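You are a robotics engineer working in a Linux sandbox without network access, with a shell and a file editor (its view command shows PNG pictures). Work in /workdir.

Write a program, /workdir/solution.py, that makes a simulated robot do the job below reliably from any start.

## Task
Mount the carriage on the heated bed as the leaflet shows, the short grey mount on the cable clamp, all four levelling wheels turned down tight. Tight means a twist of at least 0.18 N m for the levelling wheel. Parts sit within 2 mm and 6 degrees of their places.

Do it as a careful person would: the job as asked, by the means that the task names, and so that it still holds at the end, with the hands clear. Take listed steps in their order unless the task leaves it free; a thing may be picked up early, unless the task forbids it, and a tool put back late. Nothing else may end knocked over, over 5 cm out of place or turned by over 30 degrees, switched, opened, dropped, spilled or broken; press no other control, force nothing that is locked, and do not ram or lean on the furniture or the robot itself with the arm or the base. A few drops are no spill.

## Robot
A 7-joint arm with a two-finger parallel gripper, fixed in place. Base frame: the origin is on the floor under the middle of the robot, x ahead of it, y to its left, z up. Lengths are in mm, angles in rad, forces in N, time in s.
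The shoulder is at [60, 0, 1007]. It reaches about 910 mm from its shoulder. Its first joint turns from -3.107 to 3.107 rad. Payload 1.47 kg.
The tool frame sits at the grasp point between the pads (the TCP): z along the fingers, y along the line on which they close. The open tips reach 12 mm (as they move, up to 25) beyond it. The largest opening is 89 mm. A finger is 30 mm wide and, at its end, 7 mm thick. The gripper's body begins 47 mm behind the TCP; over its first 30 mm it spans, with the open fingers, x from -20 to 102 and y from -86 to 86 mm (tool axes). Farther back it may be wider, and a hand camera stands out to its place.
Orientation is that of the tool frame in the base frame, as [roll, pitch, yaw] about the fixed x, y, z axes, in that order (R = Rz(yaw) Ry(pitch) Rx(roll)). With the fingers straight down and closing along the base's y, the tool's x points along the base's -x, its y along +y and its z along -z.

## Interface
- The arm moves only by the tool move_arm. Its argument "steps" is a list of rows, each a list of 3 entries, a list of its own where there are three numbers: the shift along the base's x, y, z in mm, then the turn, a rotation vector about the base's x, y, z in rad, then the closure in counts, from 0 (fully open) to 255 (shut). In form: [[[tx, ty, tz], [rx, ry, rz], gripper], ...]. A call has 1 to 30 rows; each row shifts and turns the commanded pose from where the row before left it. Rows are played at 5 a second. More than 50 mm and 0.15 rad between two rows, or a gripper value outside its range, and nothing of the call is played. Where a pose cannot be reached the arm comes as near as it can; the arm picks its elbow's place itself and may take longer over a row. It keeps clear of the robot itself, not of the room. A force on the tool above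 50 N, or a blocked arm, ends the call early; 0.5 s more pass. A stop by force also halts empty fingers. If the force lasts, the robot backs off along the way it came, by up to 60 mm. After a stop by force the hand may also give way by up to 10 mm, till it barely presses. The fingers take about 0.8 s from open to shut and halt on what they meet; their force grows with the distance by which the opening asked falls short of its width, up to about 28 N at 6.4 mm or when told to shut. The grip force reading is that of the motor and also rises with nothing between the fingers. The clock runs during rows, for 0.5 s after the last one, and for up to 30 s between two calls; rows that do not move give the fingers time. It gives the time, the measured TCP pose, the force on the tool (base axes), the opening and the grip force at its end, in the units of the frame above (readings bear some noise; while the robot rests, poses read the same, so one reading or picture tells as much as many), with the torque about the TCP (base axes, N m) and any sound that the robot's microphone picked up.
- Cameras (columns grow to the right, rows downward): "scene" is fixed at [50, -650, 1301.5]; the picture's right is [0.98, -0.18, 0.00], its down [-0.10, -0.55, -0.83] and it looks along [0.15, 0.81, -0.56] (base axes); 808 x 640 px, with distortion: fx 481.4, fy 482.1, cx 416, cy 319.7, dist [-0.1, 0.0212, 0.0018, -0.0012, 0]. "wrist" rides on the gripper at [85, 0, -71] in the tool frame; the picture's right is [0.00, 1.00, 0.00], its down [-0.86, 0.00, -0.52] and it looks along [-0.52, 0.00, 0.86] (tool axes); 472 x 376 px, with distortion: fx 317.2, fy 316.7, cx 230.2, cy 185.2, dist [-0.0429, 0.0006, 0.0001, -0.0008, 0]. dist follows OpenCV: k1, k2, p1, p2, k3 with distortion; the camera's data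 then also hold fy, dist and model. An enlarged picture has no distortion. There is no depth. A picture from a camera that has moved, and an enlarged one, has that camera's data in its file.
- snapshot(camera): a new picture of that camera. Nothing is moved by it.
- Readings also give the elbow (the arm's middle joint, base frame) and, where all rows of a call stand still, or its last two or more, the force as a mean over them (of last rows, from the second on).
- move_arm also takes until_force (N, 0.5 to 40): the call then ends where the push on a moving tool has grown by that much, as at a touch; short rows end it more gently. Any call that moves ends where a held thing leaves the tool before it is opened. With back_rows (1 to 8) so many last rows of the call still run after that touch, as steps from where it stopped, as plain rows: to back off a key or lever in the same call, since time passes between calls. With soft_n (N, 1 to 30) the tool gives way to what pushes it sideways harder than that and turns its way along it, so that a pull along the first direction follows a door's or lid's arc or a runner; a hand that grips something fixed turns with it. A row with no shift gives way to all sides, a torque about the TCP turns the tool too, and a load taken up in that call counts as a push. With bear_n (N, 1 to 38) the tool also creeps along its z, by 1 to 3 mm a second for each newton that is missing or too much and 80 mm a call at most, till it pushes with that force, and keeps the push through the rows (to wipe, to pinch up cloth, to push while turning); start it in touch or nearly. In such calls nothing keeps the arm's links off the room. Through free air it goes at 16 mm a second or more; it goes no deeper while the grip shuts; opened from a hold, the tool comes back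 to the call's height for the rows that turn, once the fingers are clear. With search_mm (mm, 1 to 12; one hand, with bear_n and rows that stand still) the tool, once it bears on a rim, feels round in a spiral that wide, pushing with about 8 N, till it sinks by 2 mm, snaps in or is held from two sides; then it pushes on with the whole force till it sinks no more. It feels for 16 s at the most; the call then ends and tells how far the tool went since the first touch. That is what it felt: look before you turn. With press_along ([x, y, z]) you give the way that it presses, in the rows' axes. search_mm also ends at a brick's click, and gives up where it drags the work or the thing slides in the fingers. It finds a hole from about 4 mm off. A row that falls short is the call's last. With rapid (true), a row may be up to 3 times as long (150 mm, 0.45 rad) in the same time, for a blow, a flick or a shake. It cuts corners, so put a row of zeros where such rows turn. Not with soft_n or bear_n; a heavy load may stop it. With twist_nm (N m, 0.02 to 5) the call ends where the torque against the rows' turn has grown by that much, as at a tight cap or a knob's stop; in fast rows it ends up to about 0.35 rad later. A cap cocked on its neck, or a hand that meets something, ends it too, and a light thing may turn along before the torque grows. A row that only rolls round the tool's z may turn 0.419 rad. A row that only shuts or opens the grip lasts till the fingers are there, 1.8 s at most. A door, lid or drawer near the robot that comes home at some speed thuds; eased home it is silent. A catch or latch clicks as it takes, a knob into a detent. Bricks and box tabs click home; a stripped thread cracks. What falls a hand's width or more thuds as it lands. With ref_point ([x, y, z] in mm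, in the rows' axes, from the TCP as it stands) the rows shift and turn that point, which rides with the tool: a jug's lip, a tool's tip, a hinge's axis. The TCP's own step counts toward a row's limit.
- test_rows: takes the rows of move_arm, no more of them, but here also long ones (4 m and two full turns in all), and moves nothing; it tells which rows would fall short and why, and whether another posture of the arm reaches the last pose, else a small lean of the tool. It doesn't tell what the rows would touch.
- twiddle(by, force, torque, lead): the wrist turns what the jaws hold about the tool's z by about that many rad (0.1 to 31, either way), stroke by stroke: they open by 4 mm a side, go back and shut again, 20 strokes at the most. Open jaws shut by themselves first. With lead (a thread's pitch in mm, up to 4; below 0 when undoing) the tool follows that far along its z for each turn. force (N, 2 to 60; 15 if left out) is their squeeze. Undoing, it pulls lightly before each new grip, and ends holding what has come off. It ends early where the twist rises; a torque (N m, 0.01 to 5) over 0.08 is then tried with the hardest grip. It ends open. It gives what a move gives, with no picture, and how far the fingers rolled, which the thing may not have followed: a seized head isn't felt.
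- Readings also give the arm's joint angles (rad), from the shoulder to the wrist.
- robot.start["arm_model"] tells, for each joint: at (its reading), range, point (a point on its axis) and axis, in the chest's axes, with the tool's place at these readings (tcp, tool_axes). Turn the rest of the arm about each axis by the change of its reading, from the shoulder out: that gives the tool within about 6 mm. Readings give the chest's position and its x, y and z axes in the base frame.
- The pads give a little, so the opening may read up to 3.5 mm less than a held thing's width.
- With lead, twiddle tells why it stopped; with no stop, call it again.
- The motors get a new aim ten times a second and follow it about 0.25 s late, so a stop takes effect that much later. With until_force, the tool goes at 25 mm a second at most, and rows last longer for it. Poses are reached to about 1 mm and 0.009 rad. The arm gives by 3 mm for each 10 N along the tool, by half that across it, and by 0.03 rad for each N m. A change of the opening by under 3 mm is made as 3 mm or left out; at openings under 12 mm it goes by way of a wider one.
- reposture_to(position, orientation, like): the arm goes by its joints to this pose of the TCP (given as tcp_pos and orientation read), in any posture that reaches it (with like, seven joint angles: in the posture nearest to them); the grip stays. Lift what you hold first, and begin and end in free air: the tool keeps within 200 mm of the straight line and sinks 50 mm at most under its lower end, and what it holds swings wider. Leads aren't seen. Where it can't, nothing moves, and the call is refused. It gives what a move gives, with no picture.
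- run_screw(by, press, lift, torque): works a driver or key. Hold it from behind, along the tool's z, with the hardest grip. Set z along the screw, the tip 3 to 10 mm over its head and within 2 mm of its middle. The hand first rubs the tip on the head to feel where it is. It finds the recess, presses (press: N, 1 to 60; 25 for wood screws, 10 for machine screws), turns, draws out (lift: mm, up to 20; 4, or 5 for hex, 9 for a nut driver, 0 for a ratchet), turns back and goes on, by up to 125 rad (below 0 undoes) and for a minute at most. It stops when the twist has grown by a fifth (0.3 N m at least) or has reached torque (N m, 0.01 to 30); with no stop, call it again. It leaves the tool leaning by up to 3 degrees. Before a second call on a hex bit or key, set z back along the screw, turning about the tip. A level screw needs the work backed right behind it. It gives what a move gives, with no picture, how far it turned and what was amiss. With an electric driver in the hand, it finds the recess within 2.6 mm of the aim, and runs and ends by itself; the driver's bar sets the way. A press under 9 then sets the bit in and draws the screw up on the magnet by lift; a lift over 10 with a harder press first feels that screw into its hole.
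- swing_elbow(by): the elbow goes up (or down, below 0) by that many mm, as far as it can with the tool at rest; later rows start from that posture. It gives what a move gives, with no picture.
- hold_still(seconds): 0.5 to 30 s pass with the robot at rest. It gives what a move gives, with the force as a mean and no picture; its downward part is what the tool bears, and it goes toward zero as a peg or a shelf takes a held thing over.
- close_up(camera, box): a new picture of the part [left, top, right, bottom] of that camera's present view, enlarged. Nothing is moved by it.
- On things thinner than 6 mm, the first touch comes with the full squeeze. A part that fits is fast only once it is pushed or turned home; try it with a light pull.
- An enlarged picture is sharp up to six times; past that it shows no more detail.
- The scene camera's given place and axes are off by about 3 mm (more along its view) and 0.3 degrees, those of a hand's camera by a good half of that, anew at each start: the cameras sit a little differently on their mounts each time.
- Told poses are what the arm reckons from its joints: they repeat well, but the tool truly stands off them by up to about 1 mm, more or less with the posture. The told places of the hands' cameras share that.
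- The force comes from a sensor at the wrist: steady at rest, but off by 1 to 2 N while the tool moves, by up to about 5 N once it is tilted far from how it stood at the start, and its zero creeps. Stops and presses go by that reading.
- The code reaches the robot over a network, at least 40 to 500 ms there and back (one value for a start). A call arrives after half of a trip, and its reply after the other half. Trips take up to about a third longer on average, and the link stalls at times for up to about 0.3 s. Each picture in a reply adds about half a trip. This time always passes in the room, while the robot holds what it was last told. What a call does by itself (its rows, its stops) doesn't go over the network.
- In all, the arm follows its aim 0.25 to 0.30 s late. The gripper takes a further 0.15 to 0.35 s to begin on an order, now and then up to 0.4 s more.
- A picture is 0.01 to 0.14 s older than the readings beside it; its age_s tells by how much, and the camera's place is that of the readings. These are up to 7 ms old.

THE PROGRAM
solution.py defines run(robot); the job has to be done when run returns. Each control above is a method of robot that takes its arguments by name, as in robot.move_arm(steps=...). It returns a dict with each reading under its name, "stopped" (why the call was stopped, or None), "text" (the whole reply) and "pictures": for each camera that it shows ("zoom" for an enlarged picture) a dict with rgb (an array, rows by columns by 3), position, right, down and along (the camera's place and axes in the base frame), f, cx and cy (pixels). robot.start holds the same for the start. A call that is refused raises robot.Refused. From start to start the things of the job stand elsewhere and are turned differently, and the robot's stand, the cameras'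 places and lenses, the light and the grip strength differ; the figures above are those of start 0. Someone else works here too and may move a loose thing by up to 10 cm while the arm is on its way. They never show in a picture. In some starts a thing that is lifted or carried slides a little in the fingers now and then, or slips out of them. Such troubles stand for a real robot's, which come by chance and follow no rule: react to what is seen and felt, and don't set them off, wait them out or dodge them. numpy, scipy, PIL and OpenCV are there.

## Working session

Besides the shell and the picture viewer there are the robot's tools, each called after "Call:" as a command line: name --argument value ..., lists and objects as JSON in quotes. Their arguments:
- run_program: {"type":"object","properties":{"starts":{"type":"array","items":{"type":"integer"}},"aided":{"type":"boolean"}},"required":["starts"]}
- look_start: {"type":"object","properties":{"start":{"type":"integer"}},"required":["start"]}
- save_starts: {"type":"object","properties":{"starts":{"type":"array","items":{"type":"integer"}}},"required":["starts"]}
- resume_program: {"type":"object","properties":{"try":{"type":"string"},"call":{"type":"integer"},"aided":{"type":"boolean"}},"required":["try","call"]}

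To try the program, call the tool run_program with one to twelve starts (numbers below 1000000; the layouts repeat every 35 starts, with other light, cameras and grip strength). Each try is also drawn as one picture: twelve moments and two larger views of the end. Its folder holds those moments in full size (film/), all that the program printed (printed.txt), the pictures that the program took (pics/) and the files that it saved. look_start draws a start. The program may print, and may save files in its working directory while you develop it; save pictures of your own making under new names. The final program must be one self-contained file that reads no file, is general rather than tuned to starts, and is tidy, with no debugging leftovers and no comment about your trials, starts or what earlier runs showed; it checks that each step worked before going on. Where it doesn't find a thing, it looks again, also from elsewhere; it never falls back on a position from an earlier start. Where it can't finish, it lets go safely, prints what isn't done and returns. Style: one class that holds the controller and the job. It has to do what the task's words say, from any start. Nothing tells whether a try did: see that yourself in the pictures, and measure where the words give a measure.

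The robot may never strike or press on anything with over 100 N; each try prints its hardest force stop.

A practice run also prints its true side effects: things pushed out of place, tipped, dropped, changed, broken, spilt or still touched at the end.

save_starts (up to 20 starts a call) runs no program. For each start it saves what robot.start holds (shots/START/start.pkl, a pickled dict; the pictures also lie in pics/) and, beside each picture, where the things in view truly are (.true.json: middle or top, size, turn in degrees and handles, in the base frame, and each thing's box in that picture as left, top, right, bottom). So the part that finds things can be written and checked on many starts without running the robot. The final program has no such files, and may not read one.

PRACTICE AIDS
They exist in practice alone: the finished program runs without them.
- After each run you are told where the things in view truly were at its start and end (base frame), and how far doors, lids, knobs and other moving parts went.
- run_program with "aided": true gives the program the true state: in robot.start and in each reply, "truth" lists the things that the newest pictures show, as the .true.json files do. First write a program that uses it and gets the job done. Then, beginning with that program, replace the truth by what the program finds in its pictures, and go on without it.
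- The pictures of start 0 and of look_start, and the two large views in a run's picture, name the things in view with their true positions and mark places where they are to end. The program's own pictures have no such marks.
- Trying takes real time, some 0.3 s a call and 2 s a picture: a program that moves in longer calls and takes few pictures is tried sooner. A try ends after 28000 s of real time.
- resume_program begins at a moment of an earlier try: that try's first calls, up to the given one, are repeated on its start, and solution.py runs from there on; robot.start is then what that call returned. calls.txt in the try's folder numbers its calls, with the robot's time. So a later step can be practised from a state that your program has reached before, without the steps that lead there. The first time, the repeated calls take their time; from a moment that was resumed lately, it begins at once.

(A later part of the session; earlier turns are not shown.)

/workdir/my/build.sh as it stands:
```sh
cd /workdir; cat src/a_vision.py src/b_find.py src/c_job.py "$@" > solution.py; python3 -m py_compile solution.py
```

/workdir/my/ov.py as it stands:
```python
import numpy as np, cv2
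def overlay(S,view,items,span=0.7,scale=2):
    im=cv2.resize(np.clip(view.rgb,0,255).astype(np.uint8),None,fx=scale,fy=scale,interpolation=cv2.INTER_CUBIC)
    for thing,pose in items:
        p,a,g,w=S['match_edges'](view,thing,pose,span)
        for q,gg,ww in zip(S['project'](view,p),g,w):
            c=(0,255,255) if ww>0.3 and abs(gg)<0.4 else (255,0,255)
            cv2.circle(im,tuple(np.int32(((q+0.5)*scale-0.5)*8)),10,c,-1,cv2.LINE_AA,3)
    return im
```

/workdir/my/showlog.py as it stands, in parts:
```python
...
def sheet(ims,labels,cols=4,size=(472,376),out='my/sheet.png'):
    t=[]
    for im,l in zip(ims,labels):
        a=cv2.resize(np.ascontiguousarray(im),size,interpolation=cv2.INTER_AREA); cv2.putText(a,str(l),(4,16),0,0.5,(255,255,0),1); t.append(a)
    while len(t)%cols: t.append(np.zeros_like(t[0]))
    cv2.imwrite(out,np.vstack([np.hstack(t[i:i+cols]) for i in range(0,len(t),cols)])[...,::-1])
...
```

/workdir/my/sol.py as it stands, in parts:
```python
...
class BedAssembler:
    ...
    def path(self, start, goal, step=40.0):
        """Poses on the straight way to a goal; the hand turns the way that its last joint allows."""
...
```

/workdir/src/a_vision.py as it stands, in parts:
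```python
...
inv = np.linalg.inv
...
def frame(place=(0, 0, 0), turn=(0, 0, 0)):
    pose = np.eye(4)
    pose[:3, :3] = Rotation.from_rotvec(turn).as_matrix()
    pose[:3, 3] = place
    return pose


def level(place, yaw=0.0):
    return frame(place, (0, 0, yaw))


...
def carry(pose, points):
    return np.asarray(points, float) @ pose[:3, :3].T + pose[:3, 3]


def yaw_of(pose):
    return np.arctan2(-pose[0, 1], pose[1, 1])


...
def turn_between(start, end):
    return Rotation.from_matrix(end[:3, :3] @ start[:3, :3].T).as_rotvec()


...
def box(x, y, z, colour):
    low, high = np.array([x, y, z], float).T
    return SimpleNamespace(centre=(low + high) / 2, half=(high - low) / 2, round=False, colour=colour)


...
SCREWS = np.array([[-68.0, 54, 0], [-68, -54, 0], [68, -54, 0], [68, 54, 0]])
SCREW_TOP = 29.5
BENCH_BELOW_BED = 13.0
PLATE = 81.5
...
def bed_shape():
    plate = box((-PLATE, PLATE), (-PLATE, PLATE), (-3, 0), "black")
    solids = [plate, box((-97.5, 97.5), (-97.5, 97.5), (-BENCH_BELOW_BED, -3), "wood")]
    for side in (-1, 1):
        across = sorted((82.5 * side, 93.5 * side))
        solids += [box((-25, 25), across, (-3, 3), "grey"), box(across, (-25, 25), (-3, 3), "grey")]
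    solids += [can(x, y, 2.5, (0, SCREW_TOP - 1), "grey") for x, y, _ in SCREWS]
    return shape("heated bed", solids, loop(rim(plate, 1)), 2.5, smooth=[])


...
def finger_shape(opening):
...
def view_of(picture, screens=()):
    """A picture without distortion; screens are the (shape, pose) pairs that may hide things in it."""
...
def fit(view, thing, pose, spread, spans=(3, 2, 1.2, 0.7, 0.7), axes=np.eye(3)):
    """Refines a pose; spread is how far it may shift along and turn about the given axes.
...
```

Call:
resume_program --try "010_start7" --call 235

```text
start 7: the program ran to its end; ended at 368 s after 46 calls; force stops 0; side effects: bed wheel1 is still touched; picture: runs/011_start7/film.png
truly, at the start (base frame, mm): cable clamp middle [558.0, 49.0, 746.0], turned -58.0 degrees; short bed mount middle [679.0, 286.0, 747.0], turned 157.0 degrees; tall bed mount middle [200.0, 431.0, 749.0], turned -24.0 degrees; tall bed mount middle [383.0, 404.0, 749.0], turned -102.0 degrees; tall bed mount middle [273.0, 385.0, 749.0], turned -139.0 degrees; bed carriage middle [615.0, 193.0, 751.0], turned 132.0 degrees; levelling wheel middle [254.0, 447.0, 746.0], turned -134.0 degrees; levelling wheel middle [507.0, 102.0, 746.0], turned -62.0 degrees; levelling wheel middle [362.0, 470.0, 746.0], turned 21.0 degrees; levelling wheel middle [593.0, 466.0, 746.0], turned 99.0 degrees; heated bed middle [481.0, 339.0, 766.0], turned -45.0 degrees
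truly, at the end (base frame, mm): cable clamp middle [486.0, 412.0, 763.0], turned -46.0 degrees; short bed mount middle [473.0, 425.0, 767.0], turned 180.0 degrees; tall bed mount middle [395.0, 352.0, 764.0], turned -63.0 degrees; bed carriage middle [480.0, 340.0, 785.0], turned 133.0 degrees; levelling wheel middle [254.0, 447.0, 746.0], turned -134.0 degrees; levelling wheel middle [473.0, 426.0, 783.0], turned 58.0 degrees; levelling wheel middle [362.0, 470.0, 746.0], turned 21.0 degrees; levelling wheel middle [593.0, 466.0, 746.0], turned 99.0 degrees; heated bed middle [480.0, 339.0, 768.0], turned -47.0 degrees; leaflet middle [661.0, 643.0, 873.0], turned -47.0 degrees
2.79, -0.27]'] 
rows | t 347.1 p [470.6 427.3 800.6] z [-0.015  0.015] yaw 2.662 F [-0.4, 3.4, 0.0] T [0.05, -0.09, 0.19] op 38.0 24.7 ['mean force: [-0.55, 3.25, -0.09]'] 
rows | t 348.6 p [470.2 427.6 800.8] z [-0.012  0.016] yaw 2.618 F [-1.5, 5.2, -0.3] T [-0.03, -0.11, 0.2] op 38.0 24.8 ['mean force: [-1.29, 4.94, -0.38]'] 
rows | t 350.0 p [470.6 427.3 801.6] z [-0.015  0.02 ] yaw 2.580 F [-1.4, 4.7, 0.1] T [0.05, -0.07, 0.17] op 37.5 24.4 ['mean force: [-0.96, 4.84, -0.19]'] 
rows | t 351.4 p [471.2 427.2 801.3] z [-0.014  0.017] yaw 2.537 F [-1.2, 4.3, 0.1] T [0.18, -0.18, 0.11] op 37.5 24.5 ['mean force: [-0.99, 4.44, 0.12]'] 
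rows | t 352.8 p [471.3 427.2 801.3] z [-0.013  0.021] yaw 2.498 F [-0.1, 4.6, 0.3] T [0.13, -0.16, 0.15] op 37.5 24.1 ['mean force: [-0.08, 4.61, 0.14]'] 
rows | t 354.2 p [471.5 427.4 801.1] z [-0.011  0.016] yaw 2.457 F [0.7, 3.9, 0.2] T [0.25, -0.17, 0.2] op 37.2 23.5 ['mean force: [0.21, 3.91, 0.14]'] 
rows | t 355.6 p [471.9 427.2 801.5] z [-0.009  0.022] yaw 2.418 F [1.1, 4.3, -0.5] T [0.27, -0.19, 0.21] op 37.2 24.5 ['mean force: [0.5, 4.02, -0.07]'] 
rows | t 357.0 p [471.8 427.5 801.3] z [-0.011  0.019] yaw 2.381 F [0.4, 4.9, -0.2] T [0.08, -0.15, 0.27] op 37.2 24.0 ['mean force: [0.07, 4.41, -0.21]'] 
rows | t 358.4 p [472.  427.6 801.8] z [-0.011  0.019] yaw 2.344 F [-0.3, 3.9, -0.4] T [0.08, -0.08, 0.36] op 37.5 24.1 ['mean force: [0.37, 3.86, -0.78]'] 
rows | t 359.8 p [471.9 427.7 802.2] z [-0.01   0.024] yaw 2.299 F [1.4, 5.6, -0.2] T [0.25, -0.14, 0.24] op 37.5 24.6 ['mean force: [1.3, 5.6, -0.13]'] 
rows | t 361.2 p [472.3 427.3 802.4] z [-0.01   0.022] yaw 2.261 F [1.1, 5.3, 0.0] T [0.18, -0.19, 0.24] op 37.5 24.5 ['mean force: [1.38, 5.32, 0.11]'] 
rows | t 362.6 p [472.4 426.9 801.5] z [-0.007  0.019] yaw 2.222 F [0.7, 3.9, -0.2] T [0.18, -0.22, 0.2] op 38.0 25.3 ['mean force: [1.01, 3.81, -0.47]'] 
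rows | t 364.0 p [472.8 426.5 801.4] z [-0.005  0.019] yaw 2.177 F [0.6, 4.3, -0.6] T [0.12, -0.22, 0.21] op 38.0 24.7 ['mean force: [0.58, 3.71, -0.45]'] 
rows | t 365.4 p [472.6 426.  802. ] z [0.002 0.02 ] yaw 2.135 F [1.6, 3.3, -0.1] T [0.2, -0.23, 0.17] op 37.5 24.4 ['mean force: [1.62, 3.6, -0.17]'] 
rows | t 366.8 p [473.  425.9 801.3] z [0.001 0.014] yaw 2.097 F [1.3, 2.6, -0.1] T [0.07, -0.13, 0.15] op 37.5 24.4 ['mean force: [1.58, 2.35, -0.35]'] 
rows | t 368.1 p [472.7 425.9 801.5] z [0.001 0.02 ] yaw 2.056 F [1.2, 2.3, -0.4] T [0.06, -0.13, 0.16] op 37.5 23.8 ['mean force: [1.13, 2.17, -0.59]']
```

```bash
cd /workdir; cut -c1-170 runs/011_start7/printed.txt
```

```text
clock: 301.9
tcp_pos: [471.4, 424.8, 801.1]
orientation: [-3.138, 0.019, -2.339]
force: [-0.8, -0.7, 0.3]
mean force: [-0.78, -0.32, 0.22]
ft_torque: [0.11, -0.12, -0.02]
opening: 37.5
gripper_force: 24.8
joint angles: [0.62, 0.6, 0.213, 1.723, -0.169, 0.817, -3.033]
elbow: [222.7, 130.0, 1220.0]
joints allow a turn about the tool's z of: [6.283, -0.524]
chest position: [-0.0, 0.0, 1006.8]
chest axes: [[1.0, 0.0, 0.0], [0.0, 1.0, 0.0], [0.0, 0.0, 1.0]]
rows | t 304.4 p [471.8 424.7 800.6] z [-0.014 -0.008] yaw -2.383 F [-1.1, -0.8, 0.3] T [0.12, -0.09, -0.11] op 37.5 24.3 ['mean force: [-0.62, -0.01, -0.1]', 'stopped in
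rows | t 305.8 p [471.8 424.7 800.6] z [-0.014 -0.007] yaw -2.416 F [-1.0, -0.6, 0.3] T [0.07, -0.15, 0.06] op 37.5 24.9 ['mean force: [-1.04, -0.71, 0.13]'] 
rows | t 307.2 p [471.8 424.7 800.6] z [-0.014 -0.007] yaw -2.454 F [-0.8, -0.7, 0.0] T [0.09, -0.13, 0.06] op 37.5 24.4 ['mean force: [-0.74, -0.74, 0.15]'] 
rows | t 308.6 p [471.9 425.  800.7] z [-0.015 -0.007] yaw -2.494 F [-0.5, -0.8, 0.0] T [0.13, -0.09, 0.05] op 37.5 25.3 ['mean force: [-0.59, -0.85, 0.07]'] 
rows | t 310.0 p [471.9 425.  800.7] z [-0.014 -0.007] yaw -2.592 F [-0.7, -0.3, 0.4] T [0.03, -0.09, 0.09] op 37.5 25.1 ['mean force: [-0.81, -0.32, 0.12]'] 
rows | t 311.4 p [471.9 425.  800.7] z [-0.015 -0.006] yaw -2.632 F [-1.1, -0.4, -0.1] T [0.05, -0.17, 0.13] op 37.5 25.2 ['mean force: [-0.91, -0.56, 0.02]'] 
rows | t 312.8 p [472.  425.  800.7] z [-0.015 -0.006] yaw -2.674 F [-0.4, -0.4, 0.3] T [0.08, -0.2, 0.11] op 37.5 24.4 ['mean force: [-0.59, -0.79, 0.25]'] 
rows | t 314.2 p [472.  425.  800.7] z [-0.014 -0.003] yaw -2.714 F [0.2, 0.4, 0.0] T [-0.07, -0.09, 0.15] op 37.5 24.8 ['mean force: [-0.43, -0.79, 0.19]'] 
rows | t 315.6 p [472.  425.1 800.7] z [-0.014 -0.004] yaw -2.749 F [-0.8, -0.7, 0.0] T [0.06, -0.09, 0.15] op 37.5 24.6 ['mean force: [-0.27, -0.5, -0.13]'] 
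rows | t 317.0 p [472.2 425.  800.7] z [-0.014 -0.001] yaw -2.791 F [0.3, -0.1, 0.0] T [0.03, -0.07, 0.12] op 37.5 25.0 ['mean force: [-0.35, -0.53, 0.1]'] 
rows | t 318.4 p [472.4 425.1 800.6] z [-0.013 -0.   ] yaw -2.833 F [0.4, 0.6, 0.4] T [0.03, -0.14, 0.13] op 37.5 24.7 ['mean force: [-0.12, -0.04, 0.38]'] 
rows | t 319.8 p [472.4 425.1 800.7] z [-0.013  0.   ] yaw -2.866 F [0.1, -0.1, 0.0] T [0.04, -0.17, 0.24] op 37.5 24.7 ['mean force: [-0.43, -0.59, 0.04]'] 
rows | t 321.1 p [472.4 425.2 800.6] z [-0.011  0.001] yaw -2.911 F [1.9, -0.5, -0.3] T [-0.02, -0.13, 0.2] op 37.5 24.8 ['mean force: [1.56, -0.79, -0.24]'] 
rows | t 322.6 p [472.4 425.2 800.5] z [-0.018  0.005] yaw -2.950 F [-0.6, -1.0, 0.2] T [0.01, -0.13, 0.17] op 38.0 24.2 ['mean force: [-0.18, -1.0, 0.01]'] 
rows | t 324.0 p [472.6 425.4 800. ] z [-0.018  0.006] yaw -2.990 F [-0.2, -0.8, 0.0] T [0.13, -0.16, 0.16] op 38.0 25.5 ['mean force: [-0.14, -0.73, -0.06]'] 
rows | t 326.1 p [472.  424.9 800.5] z [-0.015  0.011] yaw -3.030 F [2.1, 1.4, -1.1] T [0.18, -0.22, 0.18] op 38.0 24.7 ['mean force: [0.64, 0.19, 0.01]'] 
rows | t 327.5 p [472.3 425.  800.3] z [-0.016  0.006] yaw -3.072 F [2.0, -0.4, -1.2] T [0.12, -0.13, 0.15] op 38.0 24.7 ['mean force: [1.69, -0.37, -1.22]'] 
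rows | t 328.9 p [471.9 425.1 800.2] z [-0.019  0.003] yaw -3.111 F [0.5, -0.7, -1.9] T [0.21, -0.09, 0.1] op 37.5 24.7 ['mean force: [0.97, -1.0, -1.53]'] 
rows | t 330.3 p [472.3 425.1 800.4] z [-0.018  0.008] yaw 3.135 F [1.9, -1.4, -1.0] T [0.13, -0.14, 0.13] op 37.5 25.0 ['mean force: [1.85, -1.5, -0.88]'] 
rows | t 331.7 p [471.8 425.1 800.4] z [-0.018  0.006] yaw 3.093 F [0.0, -0.6, -1.3] T [0.08, -0.19, 0.19] op 37.5 24.1 ['mean force: [0.17, -0.96, -1.07]'] 
rows | t 333.1 p [472.  425.3 800.6] z [-0.016  0.007] yaw 3.056 F [-0.6, -0.6, -0.3] T [-0.03, -0.12, 0.19] op 37.2 23.8 ['mean force: [-0.27, -0.8, -0.08]'] 
rows | t 334.5 p [471.8 425.5 800.6] z [-0.018  0.006] yaw 3.018 F [-1.1, 0.3, -0.8] T [0.09, -0.18, 0.17] op 37.2 24.2 ['mean force: [-1.61, -0.32, -0.27]'] 
rows | t 335.9 p [471.7 425.6 800.5] z [-0.018  0.007] yaw 2.979 F [0.0, 1.4, -1.5] T [0.0, -0.15, 0.21] op 37.2 23.8 ['mean force: [-1.2, 0.35, -0.4]'] 
rows | t 337.3 p [471.4 425.8 800.5] z [-0.016  0.009] yaw 2.938 F [0.3, 2.5, -0.3] T [0.06, -0.08, 0.3] op 37.2 24.1 ['mean force: [0.43, 1.99, -0.66]'] 
rows | t 338.7 p [471.3 425.9 800.5] z [-0.017  0.01 ] yaw 2.901 F [-1.5, 2.2, 0.4] T [-0.04, -0.05, 0.27] op 37.2 23.5 ['mean force: [-0.37, 2.59, -0.01]'] 
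rows | t 340.1 p [471.3 426.1 800.6] z [-0.016  0.013] yaw 2.859 F [0.0, 2.8, -0.3] T [-0.02, 0.02, 0.36] op 37.5 23.5 ['mean force: [-0.31, 2.36, -0.13]'] 
rows | t 341.5 p [471.2 426.2 800.6] z [-0.017  0.015] yaw 2.823 F [0.6, 3.1, -1.3] T [0.23, -0.11, 0.25] op 37.5 23.6 ['mean force: [-0.42, 2.58, -0.51]'] 
rows | t 342.9 p [471.  426.5 800.6] z [-0.014  0.012] yaw 2.779 F [-1.8, 2.4, 0.0] T [0.03, 0.03, 0.31] op 37.5 24.1 ['mean force: [-0.98, 2.68, -0.46]'] 
rows | t 344.3 p [470.7 426.9 800.6] z [-0.019  0.014] yaw 2.739 F [-2.3, 2.9, -0.1] T [0.24, -0.14, 0.22] op 37.5 24.6 ['mean force: [-1.89, 2.81, -0.18]'] 
rows | t 345.7 p [470.9 427.  800.5] z [-0.013  0.013] yaw 2.697 F [-0.9, 3.3, -0.5] T [0.02, -0.01, 0.28] op 38.0 25.4 ['mean force: [-1.57, 2.79, -0.27]'] 
rows | t 347.1 p [470.6 427.3 800.6] z [-0.015  0.015] yaw 2.662 F [-0.4, 3.4, 0.0] T [0.05, -0.09, 0.19] op 38.0 24.7 ['mean force: [-0.55, 3.25, -0.09]'] 
rows | t 348.6 p [470.2 427.6 800.8] z [-0.012  0.016] yaw 2.618 F [-1.5, 5.2, -0.3] T [-0.03, -0.11, 0.2] op 38.0 24.8 ['mean force: [-1.29, 4.94, -0.38]'] 
rows | t 350.0 p [470.6 427.3 801.6] z [-0.015  0.02 ] yaw 2.580 F [-1.4, 4.7, 0.1] T [0.05, -0.07, 0.17] op 37.5 24.4 ['mean force: [-0.96, 4.84, -0.19]'] 
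rows | t 351.4 p [471.2 427.2 801.3] z [-0.014  0.017] yaw 2.537 F [-1.2, 4.3, 0.1] T [0.18, -0.18, 0.11] op 37.5 24.5 ['mean force: [-0.99, 4.44, 0.12]'] 
rows | t 352.8 p [471.3 427.2 801.3] z [-0.013  0.021] yaw 2.498 F [-0.1, 4.6, 0.3] T [0.13, -0.16, 0.15] op 37.5 24.1 ['mean force: [-0.08, 4.61, 0.14]'] 
rows | t 354.2 p [471.5 427.4 801.1] z [-0.011  0.016] yaw 2.457 F [0.7, 3.9, 0.2] T [0.25, -0.17, 0.2] op 37.2 23.5 ['mean force: [0.21, 3.91, 0.14]'] 
rows | t 355.6 p [471.9 427.2 801.5] z [-0.009  0.022] yaw 2.418 F [1.1, 4.3, -0.5] T [0.27, -0.19, 0.21] op 37.2 24.5 ['mean force: [0.5, 4.02, -0.07]'] 
rows | t 357.0 p [471.8 427.5 801.3] z [-0.011  0.019] yaw 2.381 F [0.4, 4.9, -0.2] T [0.08, -0.15, 0.27] op 37.2 24.0 ['mean force: [0.07, 4.41, -0.21]'] 
rows | t 358.4 p [472.  427.6 801.8] z [-0.011  0.019] yaw 2.344 F [-0.3, 3.9, -0.4] T [0.08, -0.08, 0.36] op 37.5 24.1 ['mean force: [0.37, 3.86, -0.78]'] 
rows | t 359.8 p [471.9 427.7 802.2] z [-0.01   0.024] yaw 2.299 F [1.4, 5.6, -0.2] T [0.25, -0.14, 0.24] op 37.5 24.6 ['mean force: [1.3, 5.6, -0.13]'] 
rows | t 361.2 p [472.3 427.3 802.4] z [-0.01   0.022] yaw 2.261 F [1.1, 5.3, 0.0] T [0.18, -0.19, 0.24] op 37.5 24.5 ['mean force: [1.38, 5.32, 0.11]'] 
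rows | t 362.6 p [472.4 426.9 801.5] z [-0.007  0.019] yaw 2.222 F [0.7, 3.9, -0.2] T [0.18, -0.22, 0.2] op 38.0 25.3 ['mean force: [1.01, 3.81, -0.47]'] 
rows | t 364.0 p [472.8 426.5 801.4] z [-0.005  0.019] yaw 2.177 F [0.6, 4.3, -0.6] T [0.12, -0.22, 0.21] op 38.0 24.7 ['mean force: [0.58, 3.71, -0.45]'] 
rows | t 365.4 p [472.6 426.  802. ] z [0.002 0.02 ] yaw 2.135 F [1.6, 3.3, -0.1] T [0.2, -0.23, 0.17] op 37.5 24.4 ['mean force: [1.62, 3.6, -0.17]'] 
rows | t 366.8 p [473.  425.9 801.3] z [0.001 0.014] yaw 2.097 F [1.3, 2.6, -0.1] T [0.07, -0.13, 0.15] op 37.5 24.4 ['mean force: [1.58, 2.35, -0.35]'] 
rows | t 368.1 p [472.7 425.9 801.5] z [0.001 0.02 ] yaw 2.056 F [1.2, 2.3, -0.4] T [0.06, -0.13, 0.16] op 37.5 23.8 ['mean force: [1.13, 2.17, -0.59]'] 
```

View /workdir/runs/011_start7/film.png

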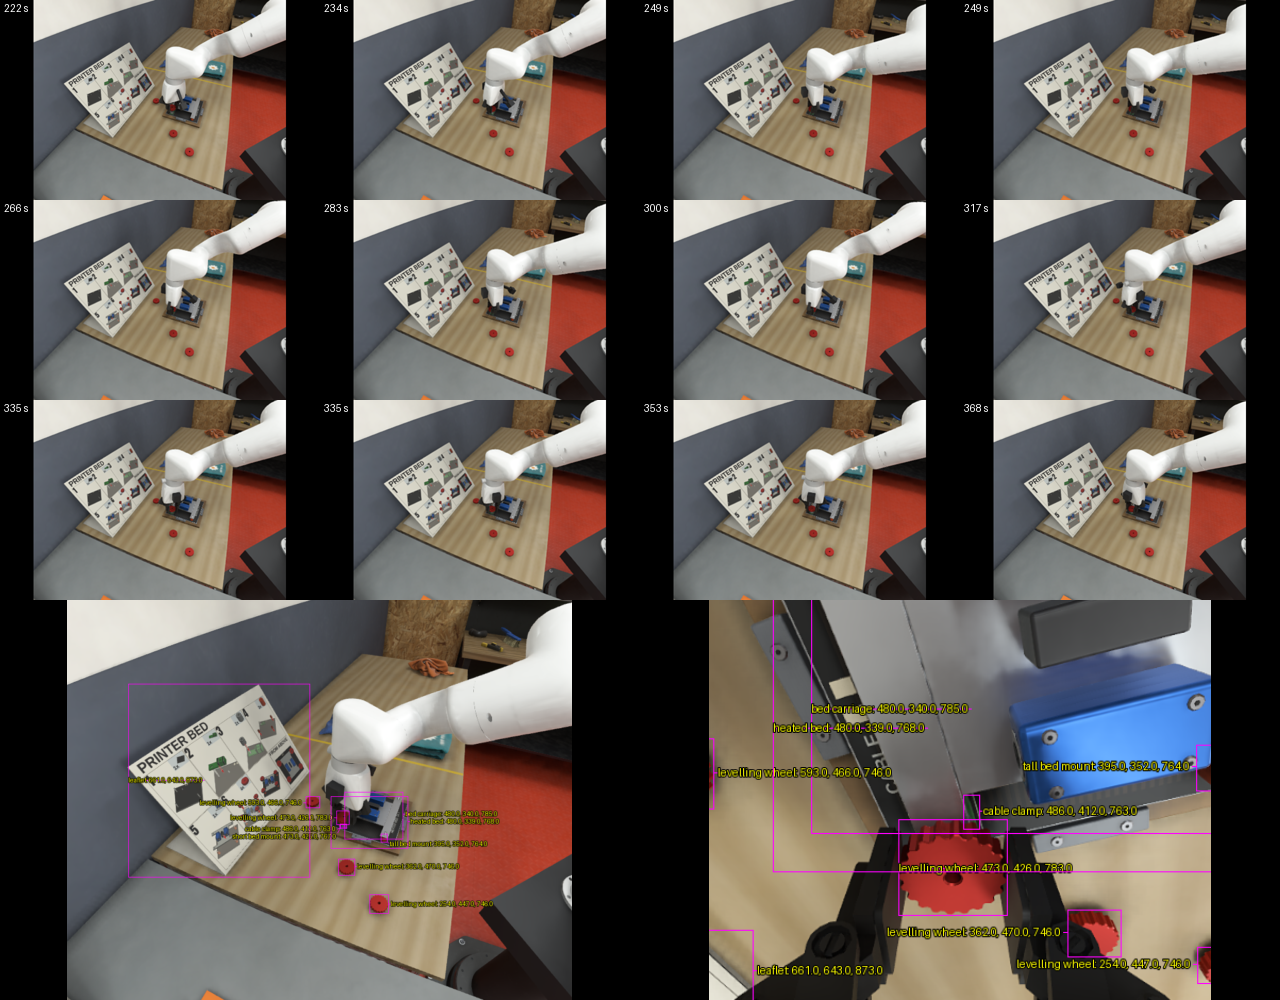

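```bash
cd /workdir
ls shots/7 shots/7/pics; python3 - <<'E'
import json,glob
for f in sorted(glob.glob('/workdir/shots/7/pics/*.true.json'))[:1]:
    for t in json.load(open(f)) if isinstance(json.load(open(f)),list) else json.load(open(f)).items(): print(t)
E
cat runs/008_start7/printed.txt | cut -c1-200 | head -60
```

```text
shots/7:
pics
start.pkl

shots/7/pics:
000_scene.json
000_scene.png
000_scene.true.json
000_wrist.json
000_wrist.png
000_wrist.true.json
('time_s', 0.0)
('things', [{'name': 'cable clamp', 'centre': [558.0, 49.0, 746.0], 'size': [55.0, 18.0, 13.0], 'yaw': -58.0, 'tilt': 0, 'foot_top_z': [740.0, 753.0], 'box': [583, 269, 602, 291]}, {'name': 'short bed mount', 'centre': [679.0, 286.0, 747.0], 'size': [16.0, 16.0, 15.0], 'yaw': 157.0, 'tilt': 0, 'foot_top_z': [740.0, 755.0], 'box': [457, 267, 465, 278]}, {'name': 'tall bed mount', 'centre': [200.0, 431.0, 749.0], 'size': [16.0, 16.0, 18.0], 'yaw': -24.0, 'tilt': 0, 'foot_top_z': [740.0, 758.0], 'box': [524, 509, 540, 527]}, {'name': 'tall bed mount', 'centre': [383.0, 404.0, 749.0], 'size': [16.0, 16.0, 18.0], 'yaw': -102.0, 'tilt': 0, 'foot_top_z': [740.0, 758.0], 'box': [474, 393, 486, 409]}, {'name': 'tall bed mount', 'centre': [273.0, 385.0, 749.0], 'size': [16.0, 16.0, 18.0], 'yaw': -139.0, 'tilt': 0, 'foot_top_z': [740.0, 758.0], 'box': [524, 449, 538, 466]}, {'name': 'bed carriage', 'centre': [615.0, 193.0, 751.0], 'size': [156.0, 128.0, 23.0], 'yaw': 132.0, 'tilt': 0, 'foot_top_z': [740.0, 763.0], 'box': [473, 253, 557, 316]}, {'name': 'levelling wheel', 'centre': [254.0, 447.0, 746.0], 'size': [38.0, 38.0, 13.0], 'yaw': -134.0, 'tilt': 0, 'foot_top_z': [740.0, 753.0], 'box': [484, 471, 514, 501]}, {'name': 'levelling wheel', 'centre': [507.0, 102.0, 746.0], 'size': [38.0, 38.0, 13.0], 'yaw':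 -62.0, 'tilt': 0, 'foot_top_z': [740.0, 753.0], 'box': [578, 292, 598, 309]}, {'name': 'levelling wheel', 'centre': [362.0, 470.0, 746.0], 'size': [38.0, 38.0, 13.0], 'yaw': 21.0, 'tilt': 0, 'foot_top_z': [740.0, 753.0], 'box': [434, 414, 460, 440]}, {'name': 'levelling wheel', 'centre': [593.0, 466.0, 746.0], 'size': [38.0, 38.0, 13.0], 'yaw': 99.0, 'tilt': 0, 'foot_top_z': [740.0, 753.0], 'box': [382, 314, 404, 332]}, {'name': 'heated bed', 'centre': [481.0, 339.0, 766.0], 'size': [165.0, 165.0, 33.0], 'yaw': -45.0, 'tilt': 0, 'foot_top_z': [750.0, 783.0], 'box': [423, 297, 544, 396]}])
   5.1 #5 bed [480.92 337.67 749.84] -0.79 [0.13 0.27 5.09]
  16.4 #14 leaflet (array([-91.09, 251.34, -13.  ]), np.float64(213.6203771198778))
  16.4 #14 [(np.float64(1.0), 'cable', 557, 47), (np.float64(1.0), 'short', 680, 285), (np.float64(1.0), 'short', 463, 243), (np.float64(1.0), 'short', 418, 310), (np.float64(1.0), 'level', 507, 100),
  38.6 #38 bed [481.28 338.7  753.92] -0.79 [ 0.39  1.02 -1.57] [-0.  0.  0.]
  41.6 #41 measure cable clamp [547.41  63.74 740.54] -1.02 0.81
  46.8 #44 again [ 1.08 -0.1  -0.15] 0.9 headroom 335.02 j7 1.09
  51.2 #47 gripped 18.0 24.8 [-0.4, -0.5, 0.2]
  51.2 #48 in hand [-31.25  -0.69  28.86] 0.91 free [-1.84  0.04  1.62] [ 0.    0.01 -0.01] 0.94
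  55.0 #50 over 18.0 [0.1, -0.2, -0.1] moved [-0.14 -0.06  0.11] [-0.  0.  0.] 0.88 free [-1.63  0.02  1.31] [ 0.01  0.01 -0.  ] 0.93
  55.0 #51 bed [0.03 0.28 0.  ] 0.99
  58.1 #54 settled [ 0.22  0.25 32.57]
  62.3 #55 lowered [-0.1   0.51  0.24] [-1.2, -1.2, 3.6] False
  65.1 #58 seated cable clamp [ 0.05  0.11 -0.39] [-0.   -0.   -0.01] 0.91
  68.2 #61 measure short mount [678.98 284.13 740.83] 0.0 0.88
  71.2 #64 again [ 0.21  0.23 -0.07] 0.88 headroom 112.01 j7 2.47
  77.5 #69 gripped 15.5 25.1 [-0.1, -0.1, 0.5]
  77.5 #70 in hand [-0.22 -0.7  28.97] 0.72 free [-2.62  0.42  2.36] [ 0.03  0.   -0.  ] 0.84
  80.7 #72 over 15.5 [-0.7, -0.5, 0.2] moved [ 0.18 -0.22  0.02] [-0.  0. -0.] 0.73 free [-1.71  0.24  1.59] [0.01 0.01 0.  ] 0.78
  80.7 #73 bed [-0.3   0.08  0.  ] 1.0
  81.7 #74 settled [ 0.2  -0.12 29.59]
  85.5 #75 lowered [ 0.75 -0.03 -0.01] [-2.0, -1.3, 4.1] False
  88.9 #78 seated short mount [ 1.89  0.1  -0.26] [ 0.01 -0.   -0.  ] 0.89
  90.8 #81 measure tall mount [383.29 402.86 740.84] 0.0 0.88
 100.2 #85 again [-0.5   1.63 -0.07] 0.86 headroom 222.03 j7 -1.46
 106.3 #90 gripped 14.8 25.5 [-0.5, -0.9, 0.1]
 106.3 #91 in hand [ 0.53 -0.04 29.45] 0.71 free [-2.1   0.5   1.68] [-0.01 -0.03  0.  ] 0.89
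 109.2 #93 over 14.8 [-0.4, -0.4, 0.5] moved [-0.48  0.47  0.03] [-0. -0.  0.] 0.71 free [-1.95  0.24  1.63] [ 0.02 -0.02  0.  ] 0.88
 109.2 #94 bed [0.42 0.09 0.  ] 0.81
 110.4 #95 settled [ 0.31  0.12 31.69]
 114.4 #96 lowered [0.63 0.54 0.09] [-1.7, -1.0, 4.2] False
 117.6 #99 seated tall mount [ 1.62  0.45 -0.01] [-0.   -0.01 -0.  ] 0.95
 119.7 #102 measure tall mount [273.04 384.55 740.83] 0.0 0.87
 122.6 #105 again [ 0.06  0.07 -0.07] 0.86 headroom 334.88 j7 -2.28
 127.0 #108 gripped 14.8 24.5 [-0.4, -0.4, -0.1]
 127.0 #109 in hand [-1.19  0.32 28.84] 0.71 free [-1.42 -0.15  1.97] [ 0.  0. -0.] 0.73
 130.1 #111 over 14.8 [0.0, -0.3, -0.2] moved [1.24 0.11 0.05] [ 0. -0. -0.] 0.71 free [-2.19  0.38  1.76] [ 0.02 -0.03 -0.  ] 0.87
 130.1 #112 bed [0.46 0.14 0.  ] 0.93
 139.2 #121 settled [-0.31  0.56 33.  ]
 140.9 #122 lowered [-0.32  0.46 27.1 ] [-0.5, -0.3, 0.0] True
 142.1 #124 over 14.8 [-0.2, -0.6, 0.0] moved [0.24 0.05 0.04] [-0. -0.  0.] 0.66 free [-2.29  0.12  1.86] [ 0.01 -0.03  0.  ] 0.86
 142.1 #125 bed [0.42 0.2  0.  ] 0.94
 143.2 #126 settled [-0.08 -0.09 32.26]
 147.6 #127 lowered [-0.23 -0.08  0.16] [-0.6, -0.5, 0.7] True
 150.4 #130 seated tall mount [ 1.11 -0.07  0.03] [-0.   -0.01  0.  ] 0.96
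 153.5 #133 measure tall mount [200.27 430.23 740.84] -0.0 0.87
 156.5 #136 again [-0.1   0.02 -0.08] 0.85 headroom 365.67 j7 -2.29
 160.8 #139 gripped 15.5 24.8 [-0.8, -0.7, 0.3]
 160.8 #140 in hand [-1.09 -0.06 28.23] 0.7 free [-1.63  0.15  2.34] [ 0.    0.01 -0.  ] 0.73
 164.6 #142 over 15.5 [-0.5, -0.3, -0.1] moved [0.78 1.05 0.05] [-0. -0.  0.] 0.7 free [-2.26 -0.21  1.94] [-0.01 -0.02 -0.  ] 0.84
 164.6 #143 bed [ 0.8  -0.34  0.01] 0.96
 166.7 #145 settled [ 0.   -0.27 32.29]
 168.4 #146 lowered [-0.07  0.41 28.09] [-0.3, -0.2, 0.1] True
 169.6 #148 over 15.2 [-0.7, -0.7, -0.1] moved [0.12 0.01 0.03] [-0. -0.  0.] 0.72 free [-2.37 -0.45  2.07] [-0.01 -0.02  0.  ] 0.87
 169.6 #149 bed [ 0.75 -0.2   0.01] 0.96
 171.6 #151 settled [-0.14  0.36 32.46]
 175.8 #152 lowered [-0.41  0.51  0.46] [-2.4, -1.5, 3.4] False
 178.6 #155 seated tall mount [ 1.52 -0.54 -0.05] [-0.   -0.01 -0.  ] 0.95
 180.8 #158 measure carriage [614.45 192.21 739.56] 2.31 0.73
 187.3 #161 again [ 0.03 -0.03 -0.42] 0.81 headroom 169.49 j7 -0.4
 192.4 #164 gripped 82.0 24.4 [-2.0, -0.5, 2.9]
```

```bash
cd /workdir && python3 - <<'E'
s=open('src/a_vision.py').read()
s=s.replace('SCREW_TOP = 29.5','SCREW_TOP = 29.0').replace('BENCH_BELOW_BED = 13.0','BENCH_BELOW_BED = 14.0')
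s=s.replace('plate = box((-PLATE, PLATE), (-PLATE, PLATE), (-3, 0), "black")','plate = box((-PLATE, PLATE), (-PLATE, PLATE), (-4, 0), "black")').replace('(-BENCH_BELOW_BED, -3), "wood")','(-BENCH_BELOW_BED, -4), "wood")')
s=s.replace('sorted((82.5 * side, 93.5 * side))','sorted((83.5 * side, 94.5 * side))').replace('(-3, 3), "grey"), box(across, (-25, 25), (-3, 3)','(-4, 2), "grey"), box(across, (-25, 25), (-4, 2)')
open('src/a_vision.py','w').write(s)
E
sh my/build.sh && cp solution.py my/sol.py
cat > my/rl.py <<'E'
import sys,pickle,glob; sys.path.insert(0,'/workdir/my')
import sol as S, numpy as np, cv2
from ov import overlay; from showlog import sheet
np.set_printoptions(precision=2,suppress=True,linewidth=200)
class Run:
    def __init__(s,name):
        s.dir=glob.glob(f'/workdir/runs/{name}*')[0]
        s.start,s.calls=pickle.load(open(s.dir+'/calls.pkl','rb')); s.job=pickle.load(open(s.dir+'/job.pkl','rb'))
    def state(s,n):
        while s.calls[n-1][0] in('close_up','snapshot') or isinstance(s.calls[n-1][2],str): n-=1
        return s.calls[n-1][2]
    def tool(s,n):
        r=s.state(n); return S.frame(r['tcp_pos'],S.Rotation.from_euler('xyz',r['orientation']).as_rotvec())
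    def view(s,n,screens=()):
        (c,p),=s.calls[n-1][2]['pictures'].items(); p=dict(p)
        p['rgb']=cv2.imread(f'{s.dir}/pics/{n:03d}_{c}.png')[...,::-1]
        v=S.view_of(p,[(S.finger_shape(s.state(n)['opening']),s.tool(n))]+list(screens)); v.eye=v.eye@s.job['mount']; return v
E
cat > my/t4.py <<'E'
from rl import *
R=Run('008'); ims=[]
for n,m,thing,g in [(48,50,S.CLAMP,(-31.25,-.69,28.86)),(70,72,S.SHORT_MOUNT,(-.22,-.7,28.97)),(91,93,S.TALL_MOUNT,(.53,0,29.45)),(109,111,S.TALL_MOUNT,(-1.19,.3,28.84)),(140,142,S.TALL_MOUNT,(-1.09,0,28.23))]:
    T=R.tool(n); p=S.carry(T,g); p[2]=739.92
    pose=S.level(p,S.yaw_of(T)+(np.pi if thing is S.CLAMP else 0))
    v=R.view(n); pose,q=S.fit(v,thing,pose,(3,3,.03,.003,.003,.1))
    free,q2=S.fit(v,thing,pose,(3,3,3,.1,.1,.1))
    grasp=S.inv(T)@pose
    print(thing.name,grasp[:3,3],round(q,2),'free',(S.inv(T)@free)[:3,3]-grasp[:3,3],T[:3,:3].T@S.turn_between(pose,free)*100,round(q2,2))
    ims.append(overlay(vars(S),v,[(thing,pose)]))
    T=R.tool(m); v=R.view(m); pose=T@grasp
    free,q2=S.fit(v,thing,pose,(3,3,3,.1,.1,.1))
    print('     over free',(S.inv(T)@free)[:3,3]-grasp[:3,3],T[:3,:3].T@S.turn_between(pose,free)*100,round(q2,2))
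    ims.append(overlay(vars(S),v,[(thing,pose)]))
sheet(ims[:6],range(9),3,(660,526))
E
python3 my/t4.py
```

```text
[ WARN:0@0.405] global loadsave.cpp:275 findDecoder imread_('/workdir/runs/008_start7/pics/048_zoom.png'): can't open/read file: check file path/integrity
Traceback (most recent call last):
  File "/workdir/my/t4.py", line 6, in <module>
    v=R.view(n); pose,q=S.fit(v,thing,pose,(3,3,.03,.003,.003,.1))
  File "/workdir/my/rl.py", line 16, in view
    p['rgb']=cv2.imread(f'{s.dir}/pics/{n:03d}_{c}.png')[...,::-1]
             ~~~~~~~~~~~~~~~~~~~~~~~~~~~~~~~~~~~~~~~~~~~^^^^^^^^^^
TypeError: 'NoneType' object is not subscriptable
```

View /workdir/my/sheet.png

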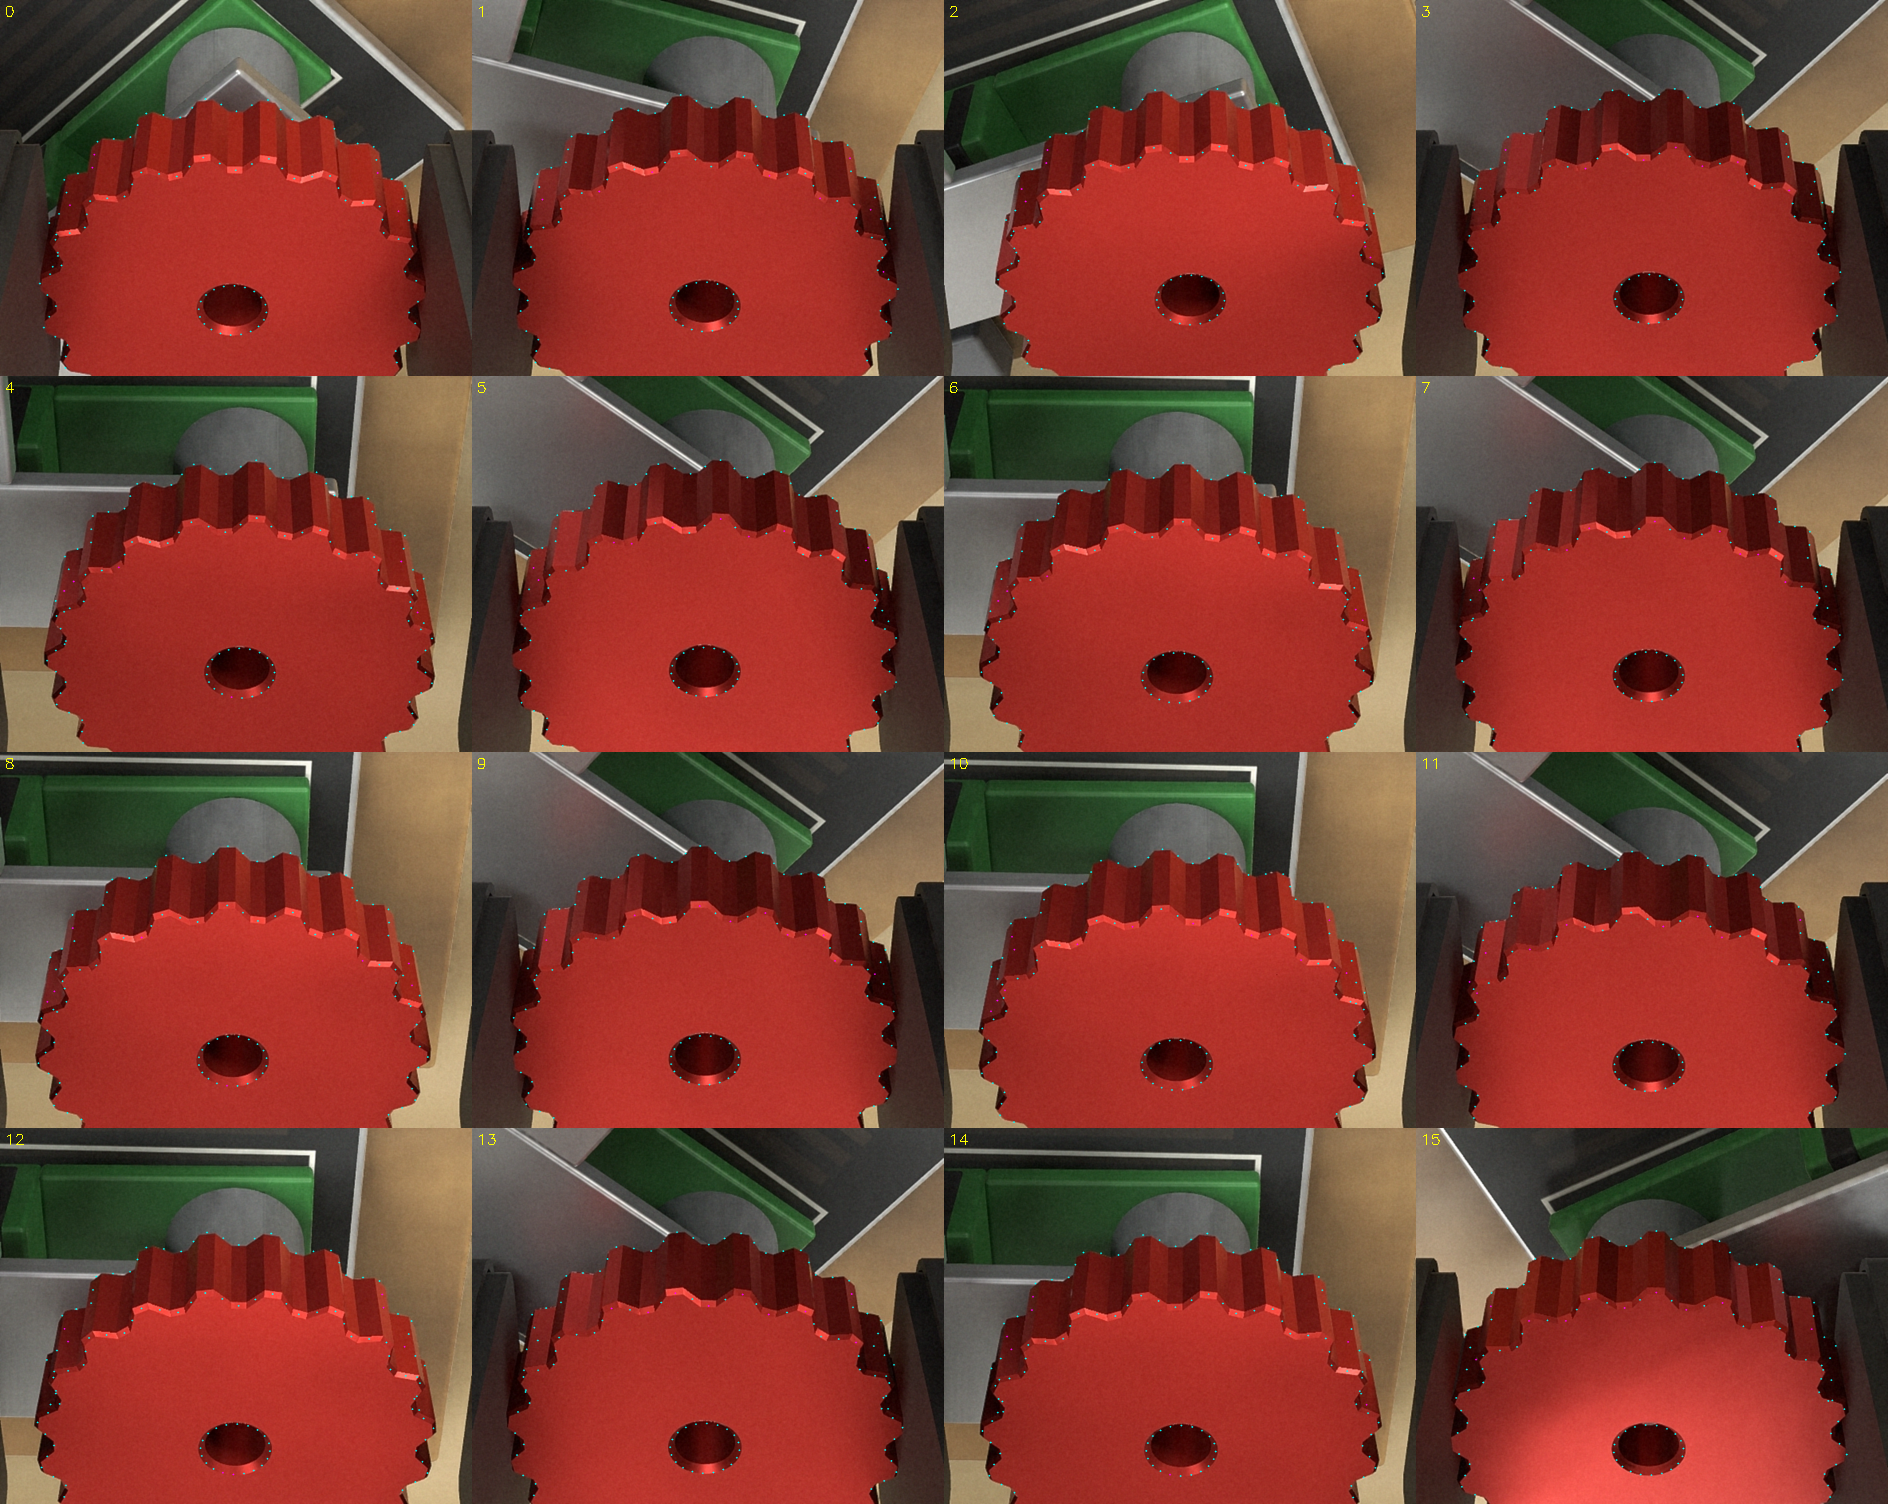

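```bash
cd /workdir && ls runs/008_start7/pics | head -30; ls runs/008_start7/pics | wc -l; sed -n 1,12p runs/008_start7/calls.txt; sed -n 44,52p runs/008_start7/calls.txt
```

```text
000_scene.json
000_scene.png
000_wrist.json
000_wrist.png
005_wrist.json
005_wrist.png
006_zoom.json
006_zoom.png
009_wrist.json
009_wrist.png
012_wrist.json
012_wrist.png
014_wrist.json
014_wrist.png
017_wrist.json
017_wrist.png
019_zoom.json
019_zoom.png
020_zoom.json
020_zoom.png
021_zoom.json
021_zoom.png
022_zoom.json
022_zoom.png
025_zoom.json
025_zoom.png
026_zoom.json
026_zoom.png
027_zoom.json
027_zoom.png
152
1 2.2 s move_arm
2 4.1 s reposture_to
3 5.1 s move_arm
4 5.2 s snapshot
5 5.7 s close_up
6 7.0 s move_arm
7 9.0 s move_arm
8 9.1 s snapshot
9 11.3 s move_arm
10 11.4 s snapshot
11 14.0 s move_arm
12 14.1 s snapshot
44 46.9 s close_up
45 48.0 s move_arm
46 49.4 s move_arm
47 51.2 s move_arm
48 51.3 s close_up
49 55.0 s move_arm
50 55.1 s close_up
51 55.2 s close_up
52 56.1 s move_arm
```

```bash
cd /workdir && python3 - <<'E'
s=open('my/rl.py').read()
s=s.replace("p['rgb']=cv2.imread(f'{s.dir}/pics/{n:03d}_{c}.png')[...,::-1]","p['rgb']=s.rgb(n)")
s+='''    def rgb(s,n):
        files=sorted((f for f in glob.glob(s.dir+'/pics/*.png') if '/000_' not in f),key=lambda f:int(f.split('/')[-1].split('_')[0]))
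        ns=s.pics(); files=files[len(files)-len(ns):]
        return cv2.imread(files[ns.index(n)])[...,::-1]
    def pics(s): return [i+1 for i,c in enumerate(s.calls) if c[0] in('close_up','snapshot') and not isinstance(c[2],str)]
'''
open('my/rl.py','w').write(s)
E
python3 my/t4.py
```

```text
cable clamp [-31.64  -0.69  29.16] 0.9 free [-1.54  0.03  1.36] [-0.42 -0.63  0.52] 0.94
     over free [-1.46 -0.04  1.18] [-0.27 -0.57  0.58] 0.93
short mount [-1.01 -0.66 29.78] 0.74 free [-1.94  0.41  1.66] [-1.31 -2.33  0.  ] 0.87
     over free [-2.15  0.54  2.03] [-3.17 -2.66 -0.03] 0.88
tall mount [-0.28  0.28 30.28] 0.76 free [-1.44  0.16  1.03] [-1.19 -2.39  0.01] 0.89
     over free [-1.75  0.38  0.99] [-1.46 -1.94  0.01] 0.88
tall mount [-1.79  0.25 29.69] 0.65 free [-1.02 -0.04  1.16] [-1.88 -2.13 -0.01] 0.9
     over free [-0.66  0.53  1.34] [-2.11 -2.22  0.02] 0.88
tall mount [-1.67  0.08 29.09] 0.62 free [-1.28 -0.01  1.64] [-0.34 -0.79  0.01] 0.76
     over free [-1.32  0.67  1.62] [ 0.26 -2.01  0.  ] 0.86
```

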